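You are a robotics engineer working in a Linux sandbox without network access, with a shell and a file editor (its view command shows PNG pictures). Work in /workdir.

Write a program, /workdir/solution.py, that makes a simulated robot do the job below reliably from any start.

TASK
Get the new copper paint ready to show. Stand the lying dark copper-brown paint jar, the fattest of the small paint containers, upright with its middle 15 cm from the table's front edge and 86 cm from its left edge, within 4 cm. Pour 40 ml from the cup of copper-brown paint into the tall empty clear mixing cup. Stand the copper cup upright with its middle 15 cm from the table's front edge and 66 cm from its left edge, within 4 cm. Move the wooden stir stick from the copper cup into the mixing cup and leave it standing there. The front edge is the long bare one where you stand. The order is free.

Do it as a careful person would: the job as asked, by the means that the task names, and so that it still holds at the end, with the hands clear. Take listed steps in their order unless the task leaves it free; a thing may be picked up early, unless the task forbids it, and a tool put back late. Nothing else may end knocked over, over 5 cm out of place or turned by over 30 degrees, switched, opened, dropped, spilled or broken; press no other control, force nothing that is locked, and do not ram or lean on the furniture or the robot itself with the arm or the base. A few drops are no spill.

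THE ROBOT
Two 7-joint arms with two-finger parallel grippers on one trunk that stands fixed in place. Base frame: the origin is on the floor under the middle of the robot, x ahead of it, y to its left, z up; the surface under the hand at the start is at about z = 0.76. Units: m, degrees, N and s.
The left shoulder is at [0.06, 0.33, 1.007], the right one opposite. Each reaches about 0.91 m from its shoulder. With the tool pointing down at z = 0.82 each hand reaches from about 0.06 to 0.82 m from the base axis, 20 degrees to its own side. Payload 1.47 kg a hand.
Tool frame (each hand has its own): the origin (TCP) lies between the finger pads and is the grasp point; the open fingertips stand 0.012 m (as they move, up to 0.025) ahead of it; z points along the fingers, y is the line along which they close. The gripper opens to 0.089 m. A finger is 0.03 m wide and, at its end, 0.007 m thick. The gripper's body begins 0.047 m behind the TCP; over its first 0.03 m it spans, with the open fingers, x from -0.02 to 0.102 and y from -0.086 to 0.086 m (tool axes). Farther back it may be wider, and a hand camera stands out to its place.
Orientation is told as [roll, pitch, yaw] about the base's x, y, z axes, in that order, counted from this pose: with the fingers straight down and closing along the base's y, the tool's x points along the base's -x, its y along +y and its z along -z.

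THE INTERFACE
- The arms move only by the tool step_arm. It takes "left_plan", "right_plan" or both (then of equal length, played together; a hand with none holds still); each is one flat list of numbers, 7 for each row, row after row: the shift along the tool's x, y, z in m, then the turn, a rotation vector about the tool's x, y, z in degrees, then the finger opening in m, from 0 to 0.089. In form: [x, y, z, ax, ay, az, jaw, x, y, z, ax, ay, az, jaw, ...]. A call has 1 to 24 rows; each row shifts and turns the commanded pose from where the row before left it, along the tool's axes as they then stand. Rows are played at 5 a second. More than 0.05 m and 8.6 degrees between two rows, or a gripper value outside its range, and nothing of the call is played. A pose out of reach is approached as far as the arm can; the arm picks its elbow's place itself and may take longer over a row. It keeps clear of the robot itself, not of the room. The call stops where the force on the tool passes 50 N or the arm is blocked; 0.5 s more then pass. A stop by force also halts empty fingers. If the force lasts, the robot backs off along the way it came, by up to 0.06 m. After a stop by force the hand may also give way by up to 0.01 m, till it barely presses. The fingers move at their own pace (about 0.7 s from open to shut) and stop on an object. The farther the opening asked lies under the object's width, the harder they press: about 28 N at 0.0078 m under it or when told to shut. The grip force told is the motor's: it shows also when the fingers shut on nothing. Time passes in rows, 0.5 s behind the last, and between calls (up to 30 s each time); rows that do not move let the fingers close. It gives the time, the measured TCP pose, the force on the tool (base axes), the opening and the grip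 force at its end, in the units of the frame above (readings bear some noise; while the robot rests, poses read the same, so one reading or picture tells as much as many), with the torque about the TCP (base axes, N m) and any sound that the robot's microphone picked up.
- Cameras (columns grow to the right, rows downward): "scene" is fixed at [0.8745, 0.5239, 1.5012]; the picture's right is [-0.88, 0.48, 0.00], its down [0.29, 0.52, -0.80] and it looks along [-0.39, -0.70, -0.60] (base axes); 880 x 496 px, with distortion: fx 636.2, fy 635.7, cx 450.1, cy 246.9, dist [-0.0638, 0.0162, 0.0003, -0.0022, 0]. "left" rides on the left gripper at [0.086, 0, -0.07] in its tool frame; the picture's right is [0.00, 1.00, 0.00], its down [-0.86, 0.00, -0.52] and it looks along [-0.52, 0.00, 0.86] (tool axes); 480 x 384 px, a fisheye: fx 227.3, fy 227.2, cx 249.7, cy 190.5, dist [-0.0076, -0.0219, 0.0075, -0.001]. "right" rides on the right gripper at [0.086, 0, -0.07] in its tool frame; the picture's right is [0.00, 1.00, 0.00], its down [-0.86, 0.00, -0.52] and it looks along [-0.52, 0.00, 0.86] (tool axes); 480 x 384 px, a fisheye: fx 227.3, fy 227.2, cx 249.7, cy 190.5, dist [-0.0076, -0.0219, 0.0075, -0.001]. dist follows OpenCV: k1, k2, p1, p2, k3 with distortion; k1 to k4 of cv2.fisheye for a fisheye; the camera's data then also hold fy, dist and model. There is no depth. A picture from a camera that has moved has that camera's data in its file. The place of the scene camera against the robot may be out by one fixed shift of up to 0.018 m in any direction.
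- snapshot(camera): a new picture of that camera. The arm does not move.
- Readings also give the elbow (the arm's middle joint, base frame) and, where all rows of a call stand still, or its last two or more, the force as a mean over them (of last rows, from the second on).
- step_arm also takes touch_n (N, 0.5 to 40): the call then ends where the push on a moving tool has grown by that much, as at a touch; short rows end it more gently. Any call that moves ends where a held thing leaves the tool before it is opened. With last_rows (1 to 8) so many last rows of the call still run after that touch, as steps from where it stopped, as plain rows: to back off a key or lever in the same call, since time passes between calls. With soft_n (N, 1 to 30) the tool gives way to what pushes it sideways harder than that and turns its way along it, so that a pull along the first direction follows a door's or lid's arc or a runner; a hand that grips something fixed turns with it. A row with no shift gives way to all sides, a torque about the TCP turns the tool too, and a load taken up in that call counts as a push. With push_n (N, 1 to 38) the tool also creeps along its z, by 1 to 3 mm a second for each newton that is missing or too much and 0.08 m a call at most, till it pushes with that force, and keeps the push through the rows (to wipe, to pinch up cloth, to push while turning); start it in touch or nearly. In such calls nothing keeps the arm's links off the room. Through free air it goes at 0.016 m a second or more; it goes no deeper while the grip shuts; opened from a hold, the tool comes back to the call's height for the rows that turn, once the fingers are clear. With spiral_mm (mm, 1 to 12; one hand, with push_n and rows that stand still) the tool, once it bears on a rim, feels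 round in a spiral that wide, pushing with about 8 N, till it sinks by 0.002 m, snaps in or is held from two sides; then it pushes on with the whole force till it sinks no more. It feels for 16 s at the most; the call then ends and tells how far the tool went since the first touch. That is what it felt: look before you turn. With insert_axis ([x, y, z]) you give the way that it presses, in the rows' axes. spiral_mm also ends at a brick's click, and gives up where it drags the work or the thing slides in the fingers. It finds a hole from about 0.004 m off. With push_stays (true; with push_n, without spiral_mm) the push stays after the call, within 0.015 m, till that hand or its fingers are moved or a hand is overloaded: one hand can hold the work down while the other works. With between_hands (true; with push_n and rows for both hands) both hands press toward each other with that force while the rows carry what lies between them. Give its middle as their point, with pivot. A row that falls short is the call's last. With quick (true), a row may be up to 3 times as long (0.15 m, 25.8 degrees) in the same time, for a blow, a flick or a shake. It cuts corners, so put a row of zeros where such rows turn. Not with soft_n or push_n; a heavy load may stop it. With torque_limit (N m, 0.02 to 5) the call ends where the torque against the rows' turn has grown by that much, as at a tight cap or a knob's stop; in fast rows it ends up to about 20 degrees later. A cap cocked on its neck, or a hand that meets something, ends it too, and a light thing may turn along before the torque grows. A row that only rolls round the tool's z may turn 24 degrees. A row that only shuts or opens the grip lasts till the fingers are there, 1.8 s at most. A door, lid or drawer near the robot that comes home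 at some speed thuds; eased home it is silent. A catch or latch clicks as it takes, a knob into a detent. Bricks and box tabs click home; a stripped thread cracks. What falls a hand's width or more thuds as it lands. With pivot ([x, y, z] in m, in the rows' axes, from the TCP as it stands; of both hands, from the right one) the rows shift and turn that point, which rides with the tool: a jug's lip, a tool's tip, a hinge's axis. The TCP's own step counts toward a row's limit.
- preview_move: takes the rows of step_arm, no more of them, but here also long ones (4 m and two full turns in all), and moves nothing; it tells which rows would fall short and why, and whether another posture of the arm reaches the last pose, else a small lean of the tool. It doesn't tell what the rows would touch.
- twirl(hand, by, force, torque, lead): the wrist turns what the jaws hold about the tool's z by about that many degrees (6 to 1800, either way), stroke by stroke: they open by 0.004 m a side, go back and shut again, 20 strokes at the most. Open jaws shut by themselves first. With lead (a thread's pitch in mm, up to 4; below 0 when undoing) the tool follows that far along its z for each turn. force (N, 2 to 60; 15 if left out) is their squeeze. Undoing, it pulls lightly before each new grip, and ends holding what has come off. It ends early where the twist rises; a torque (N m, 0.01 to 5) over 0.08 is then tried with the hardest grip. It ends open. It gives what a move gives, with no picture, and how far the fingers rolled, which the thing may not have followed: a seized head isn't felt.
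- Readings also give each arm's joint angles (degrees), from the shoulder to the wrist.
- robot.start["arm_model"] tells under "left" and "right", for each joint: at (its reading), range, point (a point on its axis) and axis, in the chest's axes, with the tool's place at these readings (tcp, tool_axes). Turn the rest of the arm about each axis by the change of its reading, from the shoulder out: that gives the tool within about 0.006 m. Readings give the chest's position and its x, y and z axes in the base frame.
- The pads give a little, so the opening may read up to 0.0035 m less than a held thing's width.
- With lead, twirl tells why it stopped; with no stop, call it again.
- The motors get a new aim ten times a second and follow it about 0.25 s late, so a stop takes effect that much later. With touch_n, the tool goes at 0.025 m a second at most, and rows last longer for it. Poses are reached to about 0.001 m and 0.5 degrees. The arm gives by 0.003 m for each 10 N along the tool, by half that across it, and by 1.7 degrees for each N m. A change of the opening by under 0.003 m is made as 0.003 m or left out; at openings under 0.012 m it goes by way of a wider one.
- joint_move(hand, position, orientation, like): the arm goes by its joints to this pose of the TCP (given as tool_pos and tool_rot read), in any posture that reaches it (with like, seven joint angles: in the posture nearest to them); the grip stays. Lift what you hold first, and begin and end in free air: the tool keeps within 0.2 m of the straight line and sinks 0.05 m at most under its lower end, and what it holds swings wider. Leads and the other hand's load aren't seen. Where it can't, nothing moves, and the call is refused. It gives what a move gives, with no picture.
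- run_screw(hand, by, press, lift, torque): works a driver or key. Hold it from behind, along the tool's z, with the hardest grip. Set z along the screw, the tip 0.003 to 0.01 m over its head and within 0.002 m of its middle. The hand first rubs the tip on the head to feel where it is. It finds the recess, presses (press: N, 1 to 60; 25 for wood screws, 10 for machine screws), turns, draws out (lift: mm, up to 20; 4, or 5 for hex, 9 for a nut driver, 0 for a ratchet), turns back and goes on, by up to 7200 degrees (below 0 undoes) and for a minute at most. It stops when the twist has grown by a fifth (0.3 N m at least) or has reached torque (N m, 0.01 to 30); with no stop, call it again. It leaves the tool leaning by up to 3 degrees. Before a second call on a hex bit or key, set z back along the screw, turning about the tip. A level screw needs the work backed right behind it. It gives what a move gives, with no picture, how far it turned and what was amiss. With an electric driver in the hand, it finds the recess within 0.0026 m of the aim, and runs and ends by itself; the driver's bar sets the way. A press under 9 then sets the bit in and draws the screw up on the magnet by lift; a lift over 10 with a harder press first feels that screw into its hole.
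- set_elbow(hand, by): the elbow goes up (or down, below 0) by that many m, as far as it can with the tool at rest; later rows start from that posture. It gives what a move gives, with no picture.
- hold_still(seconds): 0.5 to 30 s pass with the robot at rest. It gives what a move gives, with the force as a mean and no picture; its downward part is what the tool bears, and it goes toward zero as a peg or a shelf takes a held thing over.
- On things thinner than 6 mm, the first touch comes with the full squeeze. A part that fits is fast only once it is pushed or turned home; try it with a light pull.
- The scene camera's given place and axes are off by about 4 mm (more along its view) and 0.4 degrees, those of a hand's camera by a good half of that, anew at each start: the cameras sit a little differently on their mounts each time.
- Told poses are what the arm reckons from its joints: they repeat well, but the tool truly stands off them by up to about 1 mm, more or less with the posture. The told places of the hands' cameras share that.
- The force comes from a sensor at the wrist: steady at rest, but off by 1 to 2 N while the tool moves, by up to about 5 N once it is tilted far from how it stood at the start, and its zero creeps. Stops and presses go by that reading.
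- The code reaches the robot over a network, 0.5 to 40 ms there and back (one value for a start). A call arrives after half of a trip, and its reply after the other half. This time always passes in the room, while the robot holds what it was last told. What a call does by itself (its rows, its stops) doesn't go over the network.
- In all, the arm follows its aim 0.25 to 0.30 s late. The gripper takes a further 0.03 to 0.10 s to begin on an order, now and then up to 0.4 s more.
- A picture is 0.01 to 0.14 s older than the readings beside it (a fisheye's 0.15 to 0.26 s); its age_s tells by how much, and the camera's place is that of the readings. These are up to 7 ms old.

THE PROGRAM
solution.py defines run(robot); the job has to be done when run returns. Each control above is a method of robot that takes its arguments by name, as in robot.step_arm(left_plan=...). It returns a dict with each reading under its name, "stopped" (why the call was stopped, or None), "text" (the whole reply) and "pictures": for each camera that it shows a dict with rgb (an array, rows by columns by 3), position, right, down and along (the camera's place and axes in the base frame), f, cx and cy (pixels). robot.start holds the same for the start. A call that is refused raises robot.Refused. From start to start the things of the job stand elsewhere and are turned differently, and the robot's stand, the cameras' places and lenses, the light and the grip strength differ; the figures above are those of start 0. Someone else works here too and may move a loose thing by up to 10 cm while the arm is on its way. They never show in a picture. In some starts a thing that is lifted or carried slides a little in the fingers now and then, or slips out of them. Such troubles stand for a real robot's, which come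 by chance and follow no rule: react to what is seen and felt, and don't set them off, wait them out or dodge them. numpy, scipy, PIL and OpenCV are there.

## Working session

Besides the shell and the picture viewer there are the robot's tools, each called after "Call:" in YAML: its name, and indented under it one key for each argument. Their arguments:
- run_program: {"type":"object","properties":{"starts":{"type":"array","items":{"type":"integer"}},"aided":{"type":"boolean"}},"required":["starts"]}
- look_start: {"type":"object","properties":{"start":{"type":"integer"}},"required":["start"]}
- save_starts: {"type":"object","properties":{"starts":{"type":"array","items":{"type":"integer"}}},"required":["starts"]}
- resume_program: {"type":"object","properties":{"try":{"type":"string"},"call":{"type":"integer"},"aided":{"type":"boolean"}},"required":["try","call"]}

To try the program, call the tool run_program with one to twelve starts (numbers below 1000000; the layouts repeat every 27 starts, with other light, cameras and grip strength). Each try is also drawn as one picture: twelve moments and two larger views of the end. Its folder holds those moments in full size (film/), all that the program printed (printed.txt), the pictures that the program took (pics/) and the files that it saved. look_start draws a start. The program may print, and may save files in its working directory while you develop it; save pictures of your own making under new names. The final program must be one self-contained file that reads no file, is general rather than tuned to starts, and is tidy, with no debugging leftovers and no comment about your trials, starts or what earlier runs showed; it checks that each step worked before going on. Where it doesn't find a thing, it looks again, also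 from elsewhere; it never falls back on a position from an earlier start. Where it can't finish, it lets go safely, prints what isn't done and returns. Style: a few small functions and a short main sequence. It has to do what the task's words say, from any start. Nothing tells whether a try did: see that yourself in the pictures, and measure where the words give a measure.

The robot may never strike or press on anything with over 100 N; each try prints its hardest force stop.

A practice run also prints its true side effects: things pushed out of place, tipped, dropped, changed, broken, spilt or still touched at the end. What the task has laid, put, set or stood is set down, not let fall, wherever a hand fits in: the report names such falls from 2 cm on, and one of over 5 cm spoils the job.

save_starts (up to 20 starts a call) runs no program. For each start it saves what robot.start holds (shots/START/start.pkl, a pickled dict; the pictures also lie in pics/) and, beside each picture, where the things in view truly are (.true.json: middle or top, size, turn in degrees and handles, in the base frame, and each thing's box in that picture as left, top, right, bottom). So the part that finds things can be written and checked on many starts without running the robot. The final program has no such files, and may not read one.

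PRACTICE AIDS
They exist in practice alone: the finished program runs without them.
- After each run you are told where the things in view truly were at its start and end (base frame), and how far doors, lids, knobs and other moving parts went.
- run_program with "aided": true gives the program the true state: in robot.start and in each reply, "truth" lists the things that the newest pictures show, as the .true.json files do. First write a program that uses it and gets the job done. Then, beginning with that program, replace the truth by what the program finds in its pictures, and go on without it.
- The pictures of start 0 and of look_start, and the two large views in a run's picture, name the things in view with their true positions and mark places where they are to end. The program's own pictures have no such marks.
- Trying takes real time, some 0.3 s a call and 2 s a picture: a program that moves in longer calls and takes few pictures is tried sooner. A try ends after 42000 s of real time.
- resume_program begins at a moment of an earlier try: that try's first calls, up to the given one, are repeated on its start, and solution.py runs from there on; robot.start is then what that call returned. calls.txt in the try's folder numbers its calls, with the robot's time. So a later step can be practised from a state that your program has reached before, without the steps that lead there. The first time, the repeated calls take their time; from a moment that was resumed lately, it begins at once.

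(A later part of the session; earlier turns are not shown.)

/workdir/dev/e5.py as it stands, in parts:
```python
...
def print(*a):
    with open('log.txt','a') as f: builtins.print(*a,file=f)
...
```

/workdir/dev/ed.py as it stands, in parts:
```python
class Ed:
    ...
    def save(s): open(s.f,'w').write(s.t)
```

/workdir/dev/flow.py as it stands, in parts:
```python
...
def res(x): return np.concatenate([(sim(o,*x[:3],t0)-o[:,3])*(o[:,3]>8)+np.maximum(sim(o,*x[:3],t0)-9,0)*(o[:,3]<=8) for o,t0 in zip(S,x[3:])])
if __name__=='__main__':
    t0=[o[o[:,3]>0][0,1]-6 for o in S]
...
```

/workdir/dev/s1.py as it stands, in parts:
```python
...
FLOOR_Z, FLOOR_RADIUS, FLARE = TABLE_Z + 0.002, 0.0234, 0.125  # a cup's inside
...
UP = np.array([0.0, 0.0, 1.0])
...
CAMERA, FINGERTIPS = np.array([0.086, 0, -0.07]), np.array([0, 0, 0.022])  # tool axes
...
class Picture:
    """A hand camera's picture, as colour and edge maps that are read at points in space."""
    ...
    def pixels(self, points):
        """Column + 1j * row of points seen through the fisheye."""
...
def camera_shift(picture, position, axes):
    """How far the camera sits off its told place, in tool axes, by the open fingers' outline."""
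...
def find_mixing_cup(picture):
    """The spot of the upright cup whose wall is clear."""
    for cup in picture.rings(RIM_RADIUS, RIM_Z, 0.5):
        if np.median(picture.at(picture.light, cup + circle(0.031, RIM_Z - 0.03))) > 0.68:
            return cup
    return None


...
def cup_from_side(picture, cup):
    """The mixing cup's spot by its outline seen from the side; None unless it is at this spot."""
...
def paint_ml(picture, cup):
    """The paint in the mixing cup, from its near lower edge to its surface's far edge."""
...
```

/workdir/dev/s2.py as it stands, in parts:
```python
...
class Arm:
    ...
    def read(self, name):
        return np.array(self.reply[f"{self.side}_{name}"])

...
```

Call:
run_program:
  starts: [124,125,126,127,128,129,130,131,132,133,134,135]

```text
start 124: the program ran to its end; ended at 260 s after 199 calls; force stops 0; side effects: none; picture: runs/033_start124/film.png
truly, at the start (base frame, m): copper paint jar middle [0.792, -0.142, 0.787], turned -88.0 degrees; bare table front top [0.317, -0.15, 0.76], turned -90.0 degrees; copper paint cup middle [0.669, 0.105, 0.806], turned -90.0 degrees; empty mixing cup middle [0.535, -0.004, 0.806], turned -98.0 degrees; copper stir stick middle [0.666, 0.124, 0.831], turned -169.0 degrees; cup pour top [0.535, -0.004, 0.766], turned -98.0 degrees; kitchen scale tare button middle [0.489, -0.705, 0.781], slid to -0.0 (shut 0.0, open 0.002); kitchen scale middle [0.575, -0.65, 0.771], turned -90.0 degrees; spinner switch middle [0.458, -0.91, 0.784], turned to -12.0 degrees (shut -12.0, open 12.0); spinner plate middle [0.615, -0.91, 0.819], turned to -0.0 degrees (shut 0.0, open 360.0); paint spinner middle [0.615, -0.91, 0.815], turned -90.0 degrees; white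 stir stick middle [0.673, -0.397, 0.825], turned -103.0 degrees; measuring jug middle [0.697, -0.415, 0.822], turned 133.0 degrees
truly, at the end (base frame, m): copper paint jar middle [0.345, -0.101, 0.809], turned 15.0 degrees; bare table front top [0.317, -0.15, 0.76], turned -90.0 degrees; copper paint cup middle [0.343, 0.096, 0.804], turned -130.0 degrees; empty mixing cup middle [0.535, -0.004, 0.806], turned -98.0 degrees; copper stir stick middle [0.526, -0.02, 0.831], turned 151.0 degrees; cup pour top [0.535, -0.004, 0.766], turned -98.0 degrees; small riser cup middle [0.57, 0.4, 0.788], turned -90.0 degrees; blank canvas middle [0.655, 0.485, 0.819], turned -90.0 degrees; white stir stick middle [0.673, -0.397, 0.825], turned -103.0 degrees; kitchen scale tare button middle [0.489, -0.705, 0.781], slid to -0.0 (shut 0.0, open 0.002); kitchen scale middle [0.575, -0.65, 0.771], turned -90.0 degrees; measuring jug middle [0.697, -0.415, 0.822], turned 133.0 degrees; small riser cup middle [0.57, 0.57, 0.788], turned -90.0 degrees; drip tray middle [0.655, 0.485, 0.773], turned -90.0 degrees; gold stir stick middle [0.681, -0.261, 0.831], turned -173.0 degrees; small riser cup middle [0.74, 0.4, 0.788], turned -90.0 degrees
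truly, parts that move: kitchen scale tare button slides from 0 (shut) to 2 (open) mm: -0 at the start, -0 to -0 on the way, -0 at the end; spinner switch turns from -12 (shut) to 12 (open) degrees: -12 at the start, -12 to -12 on the way, -12 at the end; spinner plate turns from 0 (shut) to 360 (open) degrees: -0 at the start, -0 to -0 on the way, -0 at the end; teal bottle lid turns from 0 (shut) to 150 (open) degrees: 0 at the start, 0 to 0 on the way, 0 at the end; berry bottle lid turns from 0 (shut) to 150 (open) degrees: 0 at the start, 0 to 0 on the way, 0 at the end; violet bottle lid turns from 0 (shut) to 150 (open) degrees: 0 at the start, 0 to 0 on the way, 0 at the end
Paint in the mixing cup: 40 ml by its level, 38 ml by the tilt.
All done.

start 125: the program ran to its end; ended at 249 s after 183 calls; force stops 0; side effects: none; picture: runs/033_start125/film.png
truly, at the start (base frame, m): copper paint jar middle [0.792, -0.242, 0.787], turned -88.0 degrees; bare table front top [0.317, -0.25, 0.76], turned -90.0 degrees; copper paint cup middle [0.669, 0.005, 0.806], turned -90.0 degrees; empty mixing cup middle [0.53, -0.083, 0.806], turned -134.0 degrees; copper stir stick middle [0.666, 0.024, 0.831], turned -169.0 degrees; cup pour top [0.53, -0.083, 0.766], turned -134.0 degrees; small riser cup middle [0.57, 0.3, 0.788], turned -90.0 degrees
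truly, at the end (base frame, m): copper paint jar middle [0.339, -0.203, 0.809], turned 15.0 degrees; bare table front top [0.317, -0.25, 0.76], turned -90.0 degrees; copper paint cup middle [0.339, -0.005, 0.804], turned -130.0 degrees; empty mixing cup middle [0.53, -0.083, 0.806], turned -134.0 degrees; copper stir stick middle [0.521, -0.099, 0.83], turned 148.0 degrees; cup pour top [0.53, -0.083, 0.766], turned -134.0 degrees; small riser cup middle [0.57, 0.3, 0.788], turned -90.0 degrees; small riser cup middle [0.57, 0.47, 0.788], turned -90.0 degrees; blank canvas middle [0.655, 0.385, 0.819], turned -90.0 degrees; white stir stick middle [0.673, -0.497, 0.825], turned -103.0 degrees; measuring jug middle [0.697, -0.515, 0.822], turned 133.0 degrees; gold stir stick middle [0.681, -0.361, 0.831], turned -173.0 degrees; copper jar cap middle [0.339, -0.203, 0.854], turned 15.0 degrees; gold paint cup middle [0.683, -0.38, 0.806], turned -90.0 degrees; drip tray middle [0.655, 0.385, 0.773], turned -90.0 degrees; berry stir stick middle [0.673, -0.27, 0.83], turned -171.0 degrees
truly, parts that move: kitchen scale tare button slides from 0 (shut) to 2 (open) mm: -0 at the start, -0 to -0 on the way, -0 at the end; teal bottle lid turns from 0 (shut) to 150 (open) degrees: 0 at the start, 0 to 0 on the way, 0 at the end; berry bottle lid turns from 0 (shut) to 150 (open) degrees: 0 at the start, 0 to 0 on the way, 0 at the end; violet bottle lid turns from 0 (shut) to 150 (open) degrees: 0 at the start, 0 to 0 on the way, 0 at the end
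Paint in the mixing cup: 39 ml by its level, 38 ml by the tilt.
All done.

start 126: the program ran to its end; ended at 253 s after 193 calls; force stops 0; side effects: none; picture: runs/033_start126/film.png
truly, at the start (base frame, m): copper paint jar middle [0.792, -0.192, 0.787], turned -88.0 degrees; bare table front top [0.317, -0.2, 0.76], turned -90.0 degrees; copper paint cup middle [0.669, 0.055, 0.806], turned -90.0 degrees; empty mixing cup middle [0.523, -0.065, 0.806], turned -7.0 degrees; copper stir stick middle [0.666, 0.074, 0.831], turned -169.0 degrees; cup pour top [0.523, -0.065, 0.766], turned -7.0 degrees; teal stir stick middle [0.673, -0.026, 0.831], turned 176.0 degrees
truly, at the end (base frame, m): copper paint jar middle [0.341, -0.153, 0.809], turned 15.0 degrees; bare table front top [0.317, -0.2, 0.76], turned -90.0 degrees; copper paint cup middle [0.342, 0.044, 0.804], turned -130.0 degrees; empty mixing cup middle [0.523, -0.065, 0.806], turned -7.0 degrees; copper stir stick middle [0.512, -0.081, 0.831], turned 152.0 degrees; cup pour top [0.523, -0.065, 0.766], turned -7.0 degrees; small riser cup middle [0.57, 0.35, 0.788], turned -90.0 degrees; blank canvas middle [0.655, 0.435, 0.819], turned -90.0 degrees; white stir stick middle [0.673, -0.447, 0.825], turned -103.0 degrees; small riser cup middle [0.57, 0.52, 0.788], turned -90.0 degrees; measuring jug middle [0.697, -0.465, 0.822], turned 133.0 degrees; drip tray middle [0.655, 0.435, 0.773], turned -90.0 degrees; kitchen scale middle [0.575, -0.7, 0.771], turned -90.0 degrees; gold stir stick middle [0.681, -0.311, 0.831], turned -173.0 degrees; kitchen scale tare button middle [0.489, -0.755, 0.781], slid to -0.0 (shut 0.0, open 0.002); gold paint cup middle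 [0.683, -0.33, 0.806], turned -90.0 degrees
truly, parts that move: kitchen scale tare button slides from 0 (shut) to 2 (open) mm: -0 at the start, -0 to -0 on the way, -0 at the end; teal bottle lid turns from 0 (shut) to 150 (open) degrees: 0 at the start, 0 to 0 on the way, 0 at the end; berry bottle lid turns from 0 (shut) to 150 (open) degrees: 0 at the start, 0 to 0 on the way, 0 at the end; violet bottle lid turns from 0 (shut) to 150 (open) degrees: 0 at the start, 0 to 0 on the way, 0 at the end
Paint in the mixing cup: 42 ml by its level, 38 ml by the tilt.
All done.

start 127: the program ran to its end; ended at 245 s after 187 calls; force stops 0; side effects: none; picture: runs/033_start127/film.png
truly, at the start (base frame, m): copper paint jar middle [0.792, -0.142, 0.787], turned -88.0 degrees; bare table front top [0.317, -0.15, 0.76], turned -90.0 degrees; copper paint cup middle [0.669, 0.105, 0.806], turned -90.0 degrees; empty mixing cup middle [0.548, 0.009, 0.806], turned -59.0 degrees; copper stir stick middle [0.666, 0.124, 0.831], turned -169.0 degrees; cup pour top [0.548, 0.009, 0.766], turned -59.0 degrees; berry stir stick middle [0.673, -0.169, 0.831], turned -171.0 degrees; violet stir stick middle [0.683, -0.076, 0.831], turned 161.0 degrees; violet paint cup middle [0.676, -0.094, 0.806], turned -90.0 degrees; berry paint cup middle [0.676, -0.189, 0.806], turned -90.0 degrees; teal stir stick middle [0.673, 0.024, 0.831], turned 176.0 degrees; gold stir stick middle [0.681, -0.261, 0.831], turned -173.0 degrees; teal paint cup middle [0.671, 0.004, 0.806], turned -90.0 degrees; gold paint cup middle [0.683, -0.28, 0.806], turned -90.0 degrees
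truly, at the end (base frame, m): copper paint jar middle [0.335, -0.103, 0.809], turned 20.0 degrees; bare table front top [0.317, -0.15, 0.76], turned -90.0 degrees; copper paint cup middle [0.336, 0.095, 0.804], turned -130.0 degrees; empty mixing cup middle [0.548, 0.009, 0.806], turned -59.0 degrees; copper stir stick middle [0.539, -0.007, 0.83], turned 148.0 degrees; cup pour top [0.548, 0.009, 0.766], turned -59.0 degrees; small riser cup middle [0.57, 0.4, 0.788], turned -90.0 degrees; blank canvas middle [0.655, 0.485, 0.819], turned -90.0 degrees; white stir stick middle [0.673, -0.397, 0.825], turned -103.0 degrees; kitchen scale tare button middle [0.489, -0.705, 0.781], slid to -0.0 (shut 0.0, open 0.002); kitchen scale middle [0.575, -0.65, 0.771], turned -90.0 degrees; small riser cup middle [0.57, 0.57, 0.788], turned -90.0 degrees; measuring jug middle [0.697, -0.415, 0.822], turned 133.0 degrees; drip tray middle [0.655, 0.485, 0.773], turned -90.0 degrees; small riser cup middle [0.74, 0.4, 0.788], turned -90.0 degrees; gold stir stick middle [0.681, -0.261, 0.831], turned -173.0 degrees
truly, parts that move: kitchen scale tare button slides from 0 (shut) to 2 (open) mm: -0 at the start, -0 to -0 on the way, -0 at the end; teal bottle lid turns from 0 (shut) to 150 (open) degrees: 0 at the start, 0 to 0 on the way, 0 at the end; berry bottle lid turns from 0 (shut) to 150 (open) degrees: 0 at the start, 0 to 0 on the way, 0 at the end; violet bottle lid turns from 0 (shut) to 150 (open) degrees: 0 at the start, 0 to 0 on the way, 0 at the end
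Paint in the mixing cup: 38 ml by its level, 38 ml by the tilt.
All done.

start 128: the program ran to its end; ended at 254 s after 193 calls; force stops 0; side effects: none; picture: runs/033_start128/film.png
truly, at the start (base frame, m): copper paint jar middle [0.792, -0.242, 0.787], turned -88.0 degrees; bare table front top [0.317, -0.25, 0.76], turned -90.0 degrees; copper paint cup middle [0.669, 0.005, 0.806], turned -90.0 degrees; empty mixing cup middle [0.545, -0.08, 0.806], turned -14.0 degrees; copper stir stick middle [0.666, 0.024, 0.831], turned -169.0 degrees; cup pour top [0.545, -0.08, 0.766], turned -14.0 degrees; small riser cup middle [0.57, 0.3, 0.788], turned -90.0 degrees; teal stir stick middle [0.673, -0.076, 0.831], turned 176.0 degrees
truly, at the end (base frame, m): copper paint jar middle [0.341, -0.198, 0.809], turned 15.0 degrees; copper paint cup middle [0.343, 0.002, 0.804], turned -131.0 degrees; empty mixing cup middle [0.545, -0.08, 0.806], turned -14.0 degrees; copper stir stick middle [0.536, -0.096, 0.831], turned 151.0 degrees; cup pour top [0.545, -0.08, 0.766], turned -14.0 degrees; small riser cup middle [0.57, 0.3, 0.788], turned -90.0 degrees; small riser cup middle [0.57, 0.47, 0.788], turned -90.0 degrees; blank canvas middle [0.655, 0.385, 0.819], turned -90.0 degrees; white stir stick middle [0.673, -0.497, 0.825], turned -103.0 degrees; measuring jug middle [0.697, -0.515, 0.822], turned 133.0 degrees; gold stir stick middle [0.681, -0.361, 0.831], turned -173.0 degrees; drip tray middle [0.655, 0.385, 0.773], turned -90.0 degrees; copper jar cap middle [0.341, -0.198, 0.854], turned 15.0 degrees; gold paint cup middle [0.683, -0.38, 0.806], turned -90.0 degrees; berry stir stick middle [0.673, -0.27, 0.83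], turned -170.0 degrees; berry paint cup middle [0.676, -0.289, 0.806], turned -90.0 degrees
truly, parts that move: kitchen scale tare button slides from 0 (shut) to 2 (open) mm: -0 at the start, -0 to -0 on the way, -0 at the end; teal bottle lid turns from 0 (shut) to 150 (open) degrees: 0 at the start, 0 to 0 on the way, 0 at the end; berry bottle lid turns from 0 (shut) to 150 (open) degrees: 0 at the start, 0 to 0 on the way, 0 at the end; violet bottle lid turns from 0 (shut) to 150 (open) degrees: 0 at the start, 0 to 0 on the way, 0 at the end
Paint in the mixing cup: 37 ml by its level, 38 ml by the tilt.
All done.

start 129: the program ran to its end; ended at 254 s after 193 calls; force stops 0; side effects: none; picture: runs/033_start129/film.png
truly, at the start (base frame, m): copper paint jar middle [0.792, -0.192, 0.787], turned -88.0 degrees; bare table front top [0.317, -0.2, 0.76], turned -90.0 degrees; copper paint cup middle [0.669, 0.055, 0.806], turned -90.0 degrees; empty mixing cup middle [0.55, -0.043, 0.806], turned 63.0 degrees; copper stir stick middle [0.666, 0.074, 0.831], turned -169.0 degrees; cup pour top [0.55, -0.043, 0.766], turned 63.0 degrees; berry stir stick middle [0.673, -0.219, 0.831], turned -171.0 degrees; teal stir stick middle [0.673, -0.026, 0.831], turned 176.0 degrees; violet stir stick middle [0.683, -0.126, 0.831], turned 161.0 degrees
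truly, at the end (base frame, m): copper paint jar middle [0.339, -0.152, 0.809], turned 15.0 degrees; bare table front top [0.317, -0.2, 0.76], turned -90.0 degrees; copper paint cup middle [0.339, 0.045, 0.804], turned -129.0 degrees; empty mixing cup middle [0.55, -0.043, 0.806], turned 63.0 degrees; copper stir stick middle [0.541, -0.06, 0.831], turned 149.0 degrees; cup pour top [0.55, -0.043, 0.766], turned 63.0 degrees; small riser cup middle [0.57, 0.35, 0.788], turned -90.0 degrees; blank canvas middle [0.655, 0.435, 0.819], turned -90.0 degrees; white stir stick middle [0.673, -0.447, 0.825], turned -103.0 degrees; small riser cup middle [0.57, 0.52, 0.788], turned -90.0 degrees; measuring jug middle [0.697, -0.465, 0.822], turned 133.0 degrees; drip tray middle [0.655, 0.435, 0.773], turned -90.0 degrees; kitchen scale middle [0.575, -0.7, 0.771], turned -90.0 degrees; gold stir stick middle [0.681, -0.311, 0.831], turned -173.0 degrees; kitchen scale tare button middle [0.489, -0.755, 0.781], slid to -0.0 (shut 0.0, open 0.002); gold paint cup middle [0.683, -0.33, 0.806], turned -90.0 degrees
truly, parts that move: kitchen scale tare button slides from 0 (shut) to 2 (open) mm: -0 at the start, -0 to -0 on the way, -0 at the end; teal bottle lid turns from 0 (shut) to 150 (open) degrees: 0 at the start, 0 to 0 on the way, 0 at the end; berry bottle lid turns from 0 (shut) to 150 (open) degrees: 0 at the start, 0 to 0 on the way, 0 at the end; violet bottle lid turns from 0 (shut) to 150 (open) degrees: 0 at the start, 0 to 0 on the way, 0 at the end
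Paint in the mixing cup: 40 ml by its level, 38 ml by the tilt.
All done.

start 130: the program ran to its end; ended at 250 s after 183 calls; force stops 0; side effects: none; picture: runs/033_start130/film.png
truly, at the start (base frame, m): copper paint jar middle [0.792, -0.142, 0.787], turned -88.0 degrees; bare table front top [0.317, -0.15, 0.76], turned -90.0 degrees; copper paint cup middle [0.669, 0.105, 0.806], turned -90.0 degrees; empty mixing cup middle [0.484, 0.001, 0.806], turned -82.0 degrees; copper stir stick middle [0.666, 0.124, 0.831], turned -169.0 degrees; cup pour top [0.484, 0.001, 0.766], turned -82.0 degrees; small riser cup middle [0.57, 0.4, 0.788], turned -90.0 degrees; teal stir stick middle [0.673, 0.024, 0.831], turned 176.0 degrees
truly, at the end (base frame, m): copper paint jar middle [0.344, -0.102, 0.809], turned 14.0 degrees; bare table front top [0.317, -0.15, 0.76], turned -90.0 degrees; copper paint cup middle [0.343, 0.096, 0.804], turned -129.0 degrees; empty mixing cup middle [0.484, 0.001, 0.806], turned -82.0 degrees; copper stir stick middle [0.476, -0.016, 0.83], turned 150.0 degrees; cup pour top [0.484, 0.001, 0.766], turned -82.0 degrees; small riser cup middle [0.57, 0.4, 0.788], turned -90.0 degrees; blank canvas middle [0.655, 0.485, 0.819], turned -90.0 degrees; white stir stick middle [0.673, -0.397, 0.825], turned -103.0 degrees; kitchen scale tare button middle [0.489, -0.705, 0.781], slid to -0.0 (shut 0.0, open 0.002); kitchen scale middle [0.575, -0.65, 0.771], turned -90.0 degrees; small riser cup middle [0.57, 0.57, 0.788], turned -90.0 degrees; measuring jug middle [0.697, -0.415, 0.822], turned 133.0 degrees; drip tray middle [0.655, 0.485, 0.773], turned -90.0 degrees; small riser cup middle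 [0.74, 0.4, 0.788], turned -90.0 degrees; gold stir stick middle [0.681, -0.261, 0.831], turned -173.0 degrees
truly, parts that move: kitchen scale tare button slides from 0 (shut) to 2 (open) mm: -0 at the start, -0 to -0 on the way, -0 at the end; teal bottle lid turns from 0 (shut) to 150 (open) degrees: 0 at the start, 0 to 0 on the way, 0 at the end; berry bottle lid turns from 0 (shut) to 150 (open) degrees: 0 at the start, 0 to 0 on the way, 0 at the end; violet bottle lid turns from 0 (shut) to 150 (open) degrees: 0 at the start, 0 to 0 on the way, 0 at the end
Paint in the mixing cup: 39 ml by its level, 38 ml by the tilt.
All done.

start 131: the program ran to its end; ended at 244 s after 180 calls; force stops 0; side effects: none; picture: runs/033_start131/film.png
truly, at the start (base frame, m): copper paint jar middle [0.792, -0.192, 0.787], turned -88.0 degrees; bare table front top [0.317, -0.2, 0.76], turned -90.0 degrees; copper paint cup middle [0.669, 0.055, 0.806], turned -90.0 degrees; empty mixing cup middle [0.534, -0.043, 0.806], turned -16.0 degrees; copper stir stick middle [0.666, 0.074, 0.831], turned -169.0 degrees; cup pour top [0.534, -0.043, 0.766], turned -16.0 degrees; kitchen scale tare button middle [0.489, -0.755, 0.781], slid to -0.0 (shut 0.0, open 0.002)
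truly, at the end (base frame, m): copper paint jar middle [0.34, -0.15, 0.809], turned 14.0 degrees; bare table front top [0.317, -0.2, 0.76], turned -90.0 degrees; copper paint cup middle [0.34, 0.049, 0.804], turned -130.0 degrees; empty mixing cup middle [0.534, -0.043, 0.806], turned -16.0 degrees; copper stir stick middle [0.526, -0.06, 0.831], turned 149.0 degrees; cup pour top [0.534, -0.043, 0.766], turned -16.0 degrees; small riser cup middle [0.57, 0.35, 0.788], turned -90.0 degrees; blank canvas middle [0.655, 0.435, 0.819], turned -90.0 degrees; small riser cup middle [0.57, 0.52, 0.788], turned -90.0 degrees; white stir stick middle [0.673, -0.447, 0.825], turned -103.0 degrees; measuring jug middle [0.697, -0.465, 0.822], turned 133.0 degrees; drip tray middle [0.655, 0.435, 0.773], turned -90.0 degrees; kitchen scale middle [0.575, -0.7, 0.771], turned -90.0 degrees; gold stir stick middle [0.681, -0.311, 0.831], turned -173.0 degrees; kitchen scale tare button middle [0.489, -0.755, 0.781], slid to -0.0 (shut 0.0, open 0.002); gold paint cup middle [0.683, -0.33, 0.806], turned -90.0 degrees
truly, parts that move: kitchen scale tare button slides from 0 (shut) to 2 (open) mm: -0 at the start, -0 to -0 on the way, -0 at the end; teal bottle lid turns from 0 (shut) to 150 (open) degrees: 0 at the start, 0 to 0 on the way, 0 at the end; berry bottle lid turns from 0 (shut) to 150 (open) degrees: 0 at the start, 0 to 0 on the way, 0 at the end; violet bottle lid turns from 0 (shut) to 150 (open) degrees: 0 at the start, 0 to 0 on the way, 0 at the end
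Paint in the mixing cup: 42 ml by its level, 40 ml by the tilt.
All done.

start 132: the program ran to its end; ended at 255 s after 189 calls; force stops 0; side effects: none; picture: runs/033_start132/film.png
truly, at the start (base frame, m): copper paint jar middle [0.792, -0.242, 0.787], turned -88.0 degrees; bare table front top [0.317, -0.25, 0.76], turned -90.0 degrees; copper paint cup middle [0.669, 0.005, 0.806], turned -90.0 degrees; empty mixing cup middle [0.503, -0.118, 0.806], turned -106.0 degrees; copper stir stick middle [0.666, 0.024, 0.831], turned -169.0 degrees; cup pour top [0.503, -0.118, 0.766], turned -106.0 degrees
truly, at the end (base frame, m): copper paint jar middle [0.342, -0.199, 0.809], turned 9.0 degrees; bare table front top [0.317, -0.25, 0.76], turned -90.0 degrees; copper paint cup middle [0.343, 0.0, 0.804], turned -133.0 degrees; empty mixing cup middle [0.503, -0.118, 0.806], turned -106.0 degrees; copper stir stick middle [0.494, -0.134, 0.83], turned 147.0 degrees; cup pour top [0.503, -0.118, 0.766], turned -106.0 degrees; small riser cup middle [0.57, 0.3, 0.788], turned -90.0 degrees; small riser cup middle [0.57, 0.47, 0.788], turned -90.0 degrees; blank canvas middle [0.655, 0.385, 0.819], turned -90.0 degrees; white stir stick middle [0.673, -0.497, 0.825], turned -103.0 degrees; measuring jug middle [0.697, -0.515, 0.822], turned 133.0 degrees; gold stir stick middle [0.681, -0.361, 0.831], turned -173.0 degrees; drip tray middle [0.655, 0.385, 0.773], turned -90.0 degrees; copper jar cap middle [0.342, -0.199, 0.854], turned 9.0 degrees; gold paint cup middle [0.683, -0.38, 0.806], turned -90.0 degrees; berry stir stick middle [0.673, -0.27, 0.83], turned -171.0 degrees
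truly, parts that move: kitchen scale tare button slides from 0 (shut) to 2 (open) mm: -0 at the start, -0 to -0 on the way, -0 at the end; teal bottle lid turns from 0 (shut) to 150 (open) degrees: 0 at the start, 0 to 0 on the way, 0 at the end; berry bottle lid turns from 0 (shut) to 150 (open) degrees: 0 at the start, 0 to 0 on the way, 0 at the end; violet bottle lid turns from 0 (shut) to 150 (open) degrees: 0 at the start, 0 to 0 on the way, 0 at the end
Paint in the mixing cup: 44 ml by its level, 39 ml by the tilt.
All done.

start 133: the program ran to its end; ended at 252 s after 186 calls; force stops 0; side effects: none; picture: runs/033_start133/film.png
truly, at the start (base frame, m): copper paint jar middle [0.792, -0.242, 0.787], turned -88.0 degrees; bare table front top [0.317, -0.25, 0.76], turned -90.0 degrees; copper paint cup middle [0.669, 0.005, 0.806], turned -90.0 degrees; empty mixing cup middle [0.551, -0.118, 0.806], turned -7.0 degrees; copper stir stick middle [0.666, 0.024, 0.831], turned -169.0 degrees; cup pour top [0.551, -0.118, 0.766], turned -7.0 degrees; kitchen scale tare button middle [0.489, -0.805, 0.781], slid to -0.0 (shut 0.0, open 0.002); small riser cup middle [0.57, 0.3, 0.788], turned -90.0 degrees; kitchen scale middle [0.575, -0.75, 0.771], turned -90.0 degrees
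truly, at the end (base frame, m): copper paint jar middle [0.343, -0.201, 0.809], turned 15.0 degrees; copper paint cup middle [0.342, -0.004, 0.804], turned -131.0 degrees; empty mixing cup middle [0.551, -0.118, 0.806], turned -7.0 degrees; copper stir stick middle [0.54, -0.134, 0.831], turned 152.0 degrees; cup pour top [0.551, -0.118, 0.766], turned -7.0 degrees; small riser cup middle [0.57, 0.3, 0.788], turned -90.0 degrees; small riser cup middle [0.57, 0.47, 0.788], turned -90.0 degrees; blank canvas middle [0.655, 0.385, 0.819], turned -90.0 degrees; white stir stick middle [0.673, -0.497, 0.825], turned -103.0 degrees; measuring jug middle [0.697, -0.515, 0.822], turned 133.0 degrees; gold stir stick middle [0.681, -0.361, 0.831], turned -173.0 degrees; copper jar cap middle [0.343, -0.201, 0.854], turned 15.0 degrees; drip tray middle [0.655, 0.385, 0.773], turned -90.0 degrees; gold paint cup middle [0.683, -0.38, 0.806], turned -90.0 degrees; berry stir stick middle [0.673, -0.27, 0.83], turned -170.0 degrees; berry paint cup middle [0.676, -0.289, 0.806], turned -90.0 degrees
truly, parts that move: kitchen scale tare button slides from 0 (shut) to 2 (open) mm: -0 at the start, -0 to -0 on the way, -0 at the end; teal bottle lid turns from 0 (shut) to 150 (open) degrees: 0 at the start, 0 to 0 on the way, 0 at the end; berry bottle lid turns from 0 (shut) to 150 (open) degrees: 0 at the start, 0 to 0 on the way, 0 at the end; violet bottle lid turns from 0 (shut) to 150 (open) degrees: 0 at the start, 0 to 0 on the way, 0 at the end
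Paint in the mixing cup: 41 ml by its level, 38 ml by the tilt.
All done.

start 134: the program ran to its end; ended at 243 s after 177 calls; force stops 0; side effects: none; picture: runs/033_start134/film.png
truly, at the start (base frame, m): copper paint jar middle [0.792, -0.142, 0.787], turned -88.0 degrees; bare table front top [0.317, -0.15, 0.76], turned -90.0 degrees; copper paint cup middle [0.669, 0.105, 0.806], turned -90.0 degrees; empty mixing cup middle [0.52, 0.007, 0.806], turned -152.0 degrees; copper stir stick middle [0.666, 0.124, 0.831], turned -169.0 degrees; cup pour top [0.52, 0.007, 0.766], turned -152.0 degrees; kitchen scale tare button middle [0.489, -0.705, 0.781], slid to -0.0 (shut 0.0, open 0.002); kitchen scale middle [0.575, -0.65, 0.771], turned -90.0 degrees; spinner switch middle [0.458, -0.91, 0.784], turned to -12.0 degrees (shut -12.0, open 12.0); spinner plate middle [0.615, -0.91, 0.819], turned to -0.0 degrees (shut 0.0, open 360.0); paint spinner middle [0.615, -0.91, 0.815], turned -90.0 degrees; white stir stick middle [0.673, -0.397, 0.825], turned -103.0 degrees; measuring jug middle [0.697, -0.415, 0.822], turned 133.0 degrees; teal stir stick middle [0.673, 0.024, 0.831], turned 176.0 degrees; small riser cup middle [0.57, 0.4, 0.788], turned -90.0 degrees
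truly, at the end (base frame, m): copper paint jar middle [0.345, -0.101, 0.809], turned 22.0 degrees; bare table front top [0.317, -0.15, 0.76], turned -90.0 degrees; copper paint cup middle [0.344, 0.096, 0.804], turned -130.0 degrees; empty mixing cup middle [0.521, 0.007, 0.806], turned -152.0 degrees; copper stir stick middle [0.513, -0.009, 0.83], turned 150.0 degrees; cup pour top [0.521, 0.007, 0.766], turned -152.0 degrees; small riser cup middle [0.57, 0.4, 0.788], turned -90.0 degrees; blank canvas middle [0.655, 0.485, 0.819], turned -90.0 degrees; white stir stick middle [0.673, -0.397, 0.825], turned -103.0 degrees; kitchen scale tare button middle [0.489, -0.705, 0.781], slid to -0.0 (shut 0.0, open 0.002); kitchen scale middle [0.575, -0.65, 0.771], turned -90.0 degrees; measuring jug middle [0.697, -0.415, 0.822], turned 133.0 degrees; small riser cup middle [0.57, 0.57, 0.788], turned -90.0 degrees; drip tray middle [0.655, 0.485, 0.773], turned -90.0 degrees; small riser cup middle [0.74, 0.4, 0.788], turned -90.0 degrees; gold stir stick middle [0.681, -0.261, 0.831], turned -173.0 degrees
truly, parts that move: kitchen scale tare button slides from 0 (shut) to 2 (open) mm: -0 at the start, -0 to -0 on the way, -0 at the end; spinner switch turns from -12 (shut) to 12 (open) degrees: -12 at the start, -12 to -12 on the way, -12 at the end; spinner plate turns from 0 (shut) to 360 (open) degrees: -0 at the start, -0 to -0 on the way, -0 at the end; teal bottle lid turns from 0 (shut) to 150 (open) degrees: 0 at the start, 0 to 0 on the way, 0 at the end; berry bottle lid turns from 0 (shut) to 150 (open) degrees: 0 at the start, 0 to 0 on the way, 0 at the end; violet bottle lid turns from 0 (shut) to 150 (open) degrees: 0 at the start, 0 to 0 on the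 way, 0 at the end
Paint in the mixing cup: 40 ml by its level, 38 ml by the tilt.
All done.

start 135: the program ran to its end; ended at 247 s after 177 calls; force stops 0; side effects: none; picture: runs/033_start135/film.png
truly, at the start (base frame, m): copper paint jar middle [0.792, -0.192, 0.787], turned -88.0 degrees; bare table front top [0.317, -0.2, 0.76], turned -90.0 degrees; copper paint cup middle [0.669, 0.055, 0.806], turned -90.0 degrees; empty mixing cup middle [0.542, -0.07, 0.806], turned 97.0 degrees; copper stir stick middle [0.666, 0.075, 0.831], turned -169.0 degrees; cup pour top [0.542, -0.07, 0.766], turned 97.0 degrees; small riser cup middle [0.57, 0.35, 0.788], turned -90.0 degrees; teal stir stick middle [0.673, -0.026, 0.831], turned 176.0 degrees; blank canvas middle [0.655, 0.435, 0.819], turned -90.0 degrees; teal paint cup middle [0.671, -0.046, 0.806], turned -90.0 degrees
truly, at the end (base frame, m): copper paint jar middle [0.346, -0.148, 0.809], turned 15.0 degrees; bare table front top [0.317, -0.2, 0.76], turned -90.0 degrees; copper paint cup middle [0.343, 0.046, 0.804], turned -130.0 degrees; empty mixing cup middle [0.542, -0.07, 0.806], turned 97.0 degrees; copper stir stick middle [0.531, -0.086, 0.831], turned 151.0 degrees; cup pour top [0.542, -0.07, 0.766], turned 97.0 degrees; small riser cup middle [0.57, 0.35, 0.788], turned -90.0 degrees; blank canvas middle [0.655, 0.435, 0.819], turned -90.0 degrees; small riser cup middle [0.57, 0.52, 0.788], turned -90.0 degrees; white stir stick middle [0.674, -0.447, 0.825], turned -103.0 degrees; measuring jug middle [0.697, -0.465, 0.822], turned 133.0 degrees; drip tray middle [0.655, 0.435, 0.773], turned -90.0 degrees; kitchen scale middle [0.575, -0.7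, 0.771], turned -90.0 degrees; gold stir stick middle [0.681, -0.311, 0.831], turned -173.0 degrees; kitchen scale tare button middle [0.489, -0.755, 0.781], slid to -0.0 (shut 0.0, open 0.002); gold paint cup middle [0.684, -0.33, 0.806], turned -90.0 degrees
truly, parts that move: kitchen scale tare button slides from 0 (shut) to 2 (open) mm: -0 at the start, -0 to -0 on the way, -0 at the end; teal bottle lid turns from 0 (shut) to 150 (open) degrees: 0 at the start, 0 to 0 on the way, 0 at the end; berry bottle lid turns from 0 (shut) to 150 (open) degrees: 0 at the start, 0 to 0 on the way, 0 at the end; violet bottle lid turns from 0 (shut) to 150 (open) degrees: 0 at the start, 0 to 0 on the way, 0 at the end
Paint in the mixing cup: 39 ml by its level, 37 ml by the tilt.
All done.
```

View /workdir/runs/033_start132/film.png

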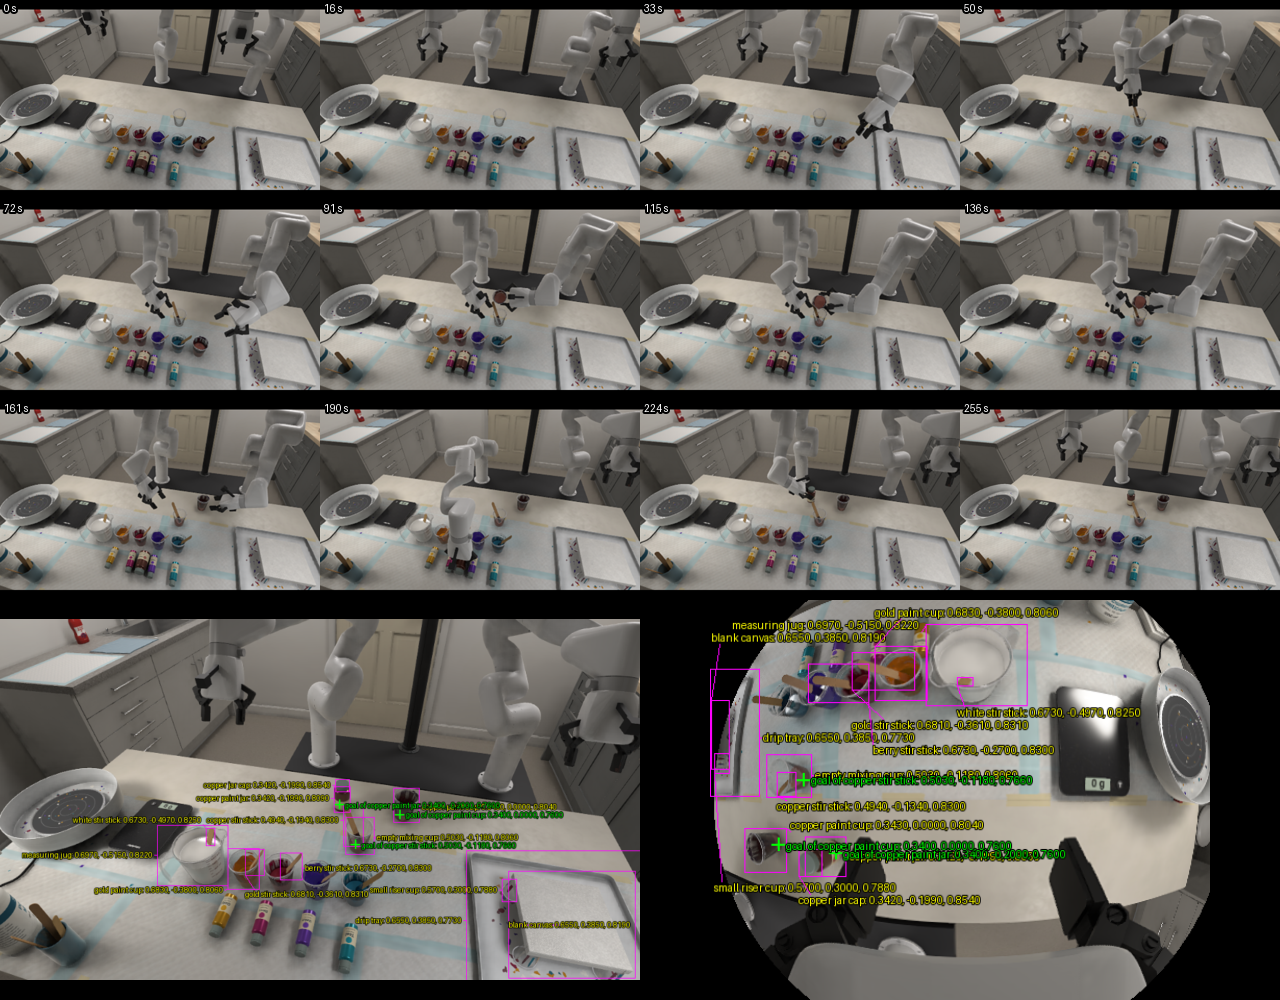

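```bash
cd /workdir && ls dev && ls runs/033_start132 && ls runs/033_start132/pics | grep png | tr '\n' ' ' && sed -n 1,12p runs/033_start132/calls.txt | cut -c1-200 && cat runs/033_start132/pics/$(ls runs/033_start132/pics | grep 'right.json' | sed -n 6p)
```

```text
SH.pkl
base.py
cam.py
dbg.py
e1.py
e2.py
e3.py
e4.py
e5.py
ed.py
fing.py
flow.py
g1.py
g2.py
g3.py
g4.py
g5.py
good_014.py
good_032.py
ik.py
s1.py
s2.py
t1.py
t2.py
trouble.py
tv.py
v1.py
weigh.py
weigh2.py
weigh3.py
x1.py
x2.py
calls.txt
film
film.png
pics
printed.txt
solution.py
000_left.png 000_right.png 000_scene.png 005_left.png 010_right.png 014_left.png 017_left.png 021_left.png 024_left.png 028_left.png 032_left.png 040_left.png 047_left.png 050_left.png 053_left.png 057_right.png 061_right.png 066_left.png 076_right.png 080_right.png 083_right.png 087_right.png 090_right.png 093_right.png 097_right.png 100_right.png 103_right.png 107_right.png 110_right.png 113_right.png 117_right.png 120_right.png 123_right.png 127_right.png 130_right.png 133_right.png 137_right.png 140_right.png 143_right.png 146_right.png 150_right.png 154_right.png 170_left.png 174_right.png 178_right.png 182_right.png 208_right.png 213_left.png 216_left.png 221_right.png 1 3.9 s joint_move
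2 5.2 s step_arm
3 6.3 s hold_still
4 6.3 s snapshot
5 10.5 s joint_move
6 11.9 s step_arm
7 12.9 s hold_still
8 12.9 s snapshot
9 14.5 s step_arm
10 15.5 s hold_still
11 15.6 s snapshot
12 18.6 s step_arm
{"position": [0.4514, -0.3076, 0.8222], "right": [-0.9664, 0.2571, -0.0031], "down": [0.0721, 0.2824, 0.9566], "along": [0.2468, 0.9242, -0.2914], "f": 227.3, "cx": 249.7, "cy": 190.5, "fy": 227.2, "dist": [-0.0076, -0.0219, 0.0075, -0.001], "model": "fisheye", "age_s": 0.239}
```

```bash
cd /workdir && cat dev/g5.py; echo ------; cat dev/weigh3.py; echo -----; cat dev/dbg.py; cat runs/033_start132/calls.txt | sed -n 55,150p | tr '\n' ';'
```

```text
import glob,pickle,numpy as np
src=open('dev/s1.py').read().replace("    if score < 0.45 or abs(nearer)","    S.append((score,nearer*1e3,aside*1e3))\n    if score < 0.45 or abs(nearer)")
S=[]; O=[]; exec(src)
for R in sorted(glob.glob('runs/032_*')+glob.glob('runs/029_*')+glob.glob('runs/014_*')):
    k=0; S.clear()
    for l in open(R+'/log.txt'):
        if l.startswith('PIC'): n=int(l.split()[1])
        if 'SEE find_mixing_cup [' in l: cup=np.array([float(v) for v in l[l.index('[')+1:l.index(']')].split()])
        if 'SEE cup_from_side' in l:
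            k+=1; d=pickle.load(open(f'{R}/p{n:02d}_right.pkl','rb')); cup_from_side(Picture(d,d['shift']),cup)
    a=np.array([s for s in S]); O.append((round(a[:,0].min(),2),round(abs(a[:,1]).max(),1),round(abs(a[:,2]).max(),1),R[5:]))

for k,r in ((0,False),(1,True),(2,True)): print([(float(o[k]),o[3]) for o in sorted(O,key=lambda o:o[k],reverse=r)[:5]])
------

def run(robot):
    import cv2
    job=Job(robot); job.left.park(); a=job.right
    cup=np.array([0.552,0.051,0]); watch_cup(a,cup); print('level',paint_ml(a.look(),cup)); a.release(OPEN); a.park(); a.unfold()
    job.left.seen[find_copper_cup]=np.array([0.342,0.146,0]); job.cup_goal=np.array([0.36,0.32,0]); place_cup(job); job.left.park()
    sc=np.array([0.59,-0.6,0]); R=aim(20,55)
    P=lambda c,dz: spot(c)+UP*(RIM_Z+dz)-R@RIM_IN_TOOL
    p=P(cup,0); a.travel(p-R[:,2]*0.08,R); a.move(p,R); a.grasp([0.072,0.056],0.063,0.007); a.move(p+LIFT,R,0.02); a.look()
    q=P(sc,0.018); mid=np.array([0.5,sc[1]+0.22,q[2]+0.15])
    R=aim(-10,55); a.move(mid,R,0.025); a.move(q+LIFT,R,0.025); a.touch_down(q,R); a.release(OPEN)
    a.travel(*a.reaching(sc+[-0.12,0,1.04],0,CAMERA,lean=25)); job.robot.hold_still(seconds=2); pic=a.look()
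    t=np.arange(-0.05,0.05,0.0004); g=grid(-t[50:200],-t,0.78)[:,:,0]+sc+[-0.1,0,0]
    cv2.imwrite('scale_a.png',np.dstack([pic.at(pic.data['rgb'][...,k],g) for k in(2,1,0)]).astype(np.uint8))
-----


# ======== dev wrapper
import pickle as _pk
def _log(*a):
    with open('log.txt','a') as f: print(*a,file=f)
_N=[0]; _SEEN={}
def _wrap():
    import sys
    f0=Arm.follow
    def follow(s,poses,**kw):
        try: return f0(s,poses,**kw)
        finally:
            fr=sys._getframe(1); names=[]
            while fr and len(names)<6 and fr.f_code.co_name!='ensure': names.append(fr.f_code.co_name); fr=fr.f_back
            names=[n for n in names if n not in('arrive','move','g')]
            _log(f't={s.reply["time"]}',s.side,'<'.join(names[:3]),poses[-1][0].round(3),'err mm',((s.position-poses[-1][0])*1e3).round(1),'q',s.read('joint angles').round(),'F',s.read('force'),'w',s.read('grip_width'),s.read('finger_force'),s.reply['stopped'] or '',s.reply.get('sound',''))
    Arm.follow=follow
    def look(s):
        s.robot.hold_still(seconds=0.5); r=s.robot.snapshot(camera=s.side); d=r['pictures'][s.side]; s.picture=Picture(d,s.axes@s.camera_shift)
        _pk.dump(dict(d,shift=s.axes@s.camera_shift,truth=r.get('truth')),open(f'p{_N[0]:02d}_{s.side}.pkl','wb')); _log('PIC',_N[0],s.side); _N[0]+=1
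        for t in r.get('truth') or []:
            if 'centre' in t and 'yaw' in t and 'riser' not in t['name'] and 'cap' not in t['name']:
                o=_SEEN.get(t['name'])
                if o and np.linalg.norm(np.subtract(o['centre'],t['centre']))>0.0025: _log('CHG',t['name'],o['centre'],'->',t['centre'],t['yaw'],t.get('tilt'))
                _SEEN[t['name']]=t
        return s.picture
    Arm.look=look
    def w(n):
        f=globals()[n]
        def g(*a):
            v=f(*a); _log('SEE',n,None if v is None else np.round(v*1.0,4)); return v
        g.__name__=n; globals()[n]=g
    for n in 'camera_shift find_corner find_mixing_cup find_copper_cup cup_stands_at find_standing_stick find_lying_stick find_lying_jar find_standing_jar room_beside cup_from_side paint_ml tip_cup'.split():
        if n in globals(): w(n)
    np.set_printoptions(suppress=True,linewidth=200)
_wrap()
55 76.8 s step_arm;56 78.4 s step_arm;57 80.2 s step_arm;58 81.3 s step_arm;59 83.5 s step_arm;60 86.1 s step_arm;61 87.1 s hold_still;62 87.1 s snapshot;63 91.4 s step_arm;64 92.4 s hold_still;65 92.4 s snapshot;66 93.5 s step_arm;67 94.5 s hold_still;68 94.5 s snapshot;69 95.6 s step_arm;70 96.6 s hold_still;71 96.7 s snapshot;72 97.7 s step_arm;73 98.8 s hold_still;74 98.8 s snapshot;75 99.8 s step_arm;76 100.9 s hold_still;77 100.9 s snapshot;78 102.0 s step_arm;79 103.0 s hold_still;80 103.0 s snapshot;81 104.1 s step_arm;82 105.1 s hold_still;83 105.1 s snapshot;84 106.2 s step_arm;85 107.2 s hold_still;86 107.3 s snapshot;87 108.3 s step_arm;88 109.3 s hold_still;89 109.4 s snapshot;90 110.4 s step_arm;91 111.5 s hold_still;92 111.5 s snapshot;93 112.5 s step_arm;94 113.5 s hold_still;95 113.6 s snapshot;96 114.6 s step_arm;97 115.7 s hold_still;98 115.7 s snapshot;99 116.7 s step_arm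;100 117.8 s hold_still;101 117.8 s snapshot;102 118.8 s step_arm;103 119.9 s hold_still;104 119.9 s snapshot;105 120.9 s step_arm;106 122.0 s hold_still;107 122.0 s snapshot;108 123.0 s step_arm;109 124.1 s hold_still;110 124.1 s snapshot;111 125.2 s step_arm;112 126.2 s hold_still;113 126.2 s snapshot;114 127.3 s step_arm;115 128.3 s hold_still;116 128.3 s snapshot;117 129.4 s step_arm;118 130.4 s hold_still;119 130.4 s snapshot;120 131.5 s step_arm;121 132.5 s hold_still;122 132.6 s snapshot;123 133.6 s step_arm;124 134.7 s hold_still;125 134.7 s snapshot;126 135.8 s step_arm;127 136.8 s hold_still;128 136.8 s snapshot;129 142.3 s step_arm;130 143.3 s hold_still;131 143.3 s snapshot;132 145.7 s step_arm;133 151.3 s step_arm;134 154.6 s step_arm;135 156.2 s step_arm;136 157.8 s step_arm;137 159.1 s step_arm;138 160.7 s step_arm;139 161.7 s step_arm;140 166.0 s step_arm;141 167.3 s step_arm;142 170.1 s step_arm;143 171.1 s hold_still;144 171.1 s snapshot;145 173.7 s step_arm;146 175.9 s step_arm;147 176.9 s hold_still;148 176.9 s snapshot;149 179.4 s step_arm;150 180.4 s hold_still;
```

```bash
cd /workdir && cat > dev/g6.py <<'EOF'
import glob,json,sys,numpy as np,cv2
from PIL import Image
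exec(open('dev/s1.py').read())
def load(f):
    d=json.load(open(f[:-4]+'.json')); d={k:(np.array(v) if isinstance(v,list) else v) for k,v in d.items()}; d['rgb']=np.array(Image.open(f).convert('RGB')); return d
CA=np.column_stack([[0,1,0],[-0.8572,0,-0.515],[-0.515,0,0.8572]])
def tool(d):
    A=np.column_stack([d['right'],d['down'],d['along']])@CA.T
    return d['position']-A@CAMERA,A
def series(R):
    L=sorted(glob.glob(R+'/pics/*_left.png'))[1:]; Rr=sorted(glob.glob(R+'/pics/*_right.png'))[1:]
    sh={}
    for s,f in (('l',L[0]),('r',Rr[0])):
        d=load(f); p,A=tool(d); sh[s]=camera_shift(Picture(d,0),p,A)
    pour=[f for f in Rr if load(f)['position'][2]<0.84]
    n0=int(pour[0].split('/')[-1][:3])
    cand=[f for f in L if int(f.split('/')[-1][:3])<n0][-2]
    d=load(cand); cup=find_mixing_cup(Picture(d,tool(d)[1]@sh['l']))
    out=[]
    for f in pour:
        d=load(f); P=Picture(d,tool(d)[1]@sh['r']); c=cup_from_side(P,cup); out.append((paint_ml(P,c),P,c))
    return out
if __name__=='__main__':
    tiles=[]
    for R in sorted(glob.glob(sys.argv[1])):
        o=series(R); print(R[5:],' '.join(f'{v[0]:.1f}' for v in o if v[0]>0.5))
        row=[]
        for v,P,c in o[-2:]:
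            z=P.pixels(c+UP*(FLOOR_Z+0.015)); x,y=int(z.real),int(z.imag)
            t=cv2.resize(P.data['rgb'][y-36:y+36,x-44:x+44],None,fx=2.5,fy=2.5,interpolation=cv2.INTER_CUBIC)
            cv2.putText(t,f'{R[-3:]} {v:.1f}',(4,14),0,0.5,(255,255,0),1); row.append(t)
        tiles.append(np.hstack(row))
    while len(tiles)%3: tiles.append(tiles[0]*0)
    Image.fromarray(np.vstack([np.hstack(tiles[i:i+3]) for i in range(0,len(tiles),3)])).save('/tmp/levels.png')
EOF
python3 dev/g6.py 'runs/033_*'
```

```text
033_start124 8.5 13.2 15.5 18.1 20.4 23.6 25.3 27.9 29.7 31.8 33.4 35.1 38.2 40.1
033_start125 10.3 14.9 18.7 21.2 23.2 27.9 28.9 31.4 34.0 35.5 38.4 39.9
033_start126 7.0 15.3 17.2 19.1 22.4 25.1 26.5 29.9 33.0 34.7 36.7 38.8 42.7
033_start127 11.9 15.9 19.3 22.6 25.1 27.7 30.1 32.0 35.3 37.6 38.4
033_start128 11.9 17.4 21.0 23.4 26.5 30.1 31.8 33.4 36.3 38.2 37.2
033_start129 14.9 18.9 19.3 21.8 24.5 27.3 29.3 32.0 33.0 35.5 38.0 39.7
033_start130 10.1 12.9 17.0 20.2 23.2 25.1 27.5 30.6 32.4 34.9 37.6 38.6
033_start131 13.8 16.0 21.4 23.8 26.5 29.3 32.0 34.2 36.7 39.9 42.3
033_start132 3.0 11.4 15.1 18.3 19.1 22.6 24.5 27.7 30.1 32.4 34.9 36.7 39.1 44.0
033_start133 10.7 13.6 17.8 20.2 23.2 25.3 28.5 31.2 33.8 35.3 37.8 41.0
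033_start134 12.5 16.4 20.2 23.4 25.9 28.5 31.6 34.0 36.1 38.6 40.5
033_start135 16.0 20.2 21.4 24.0 26.5 29.3 31.8 34.5 37.2 39.7
```

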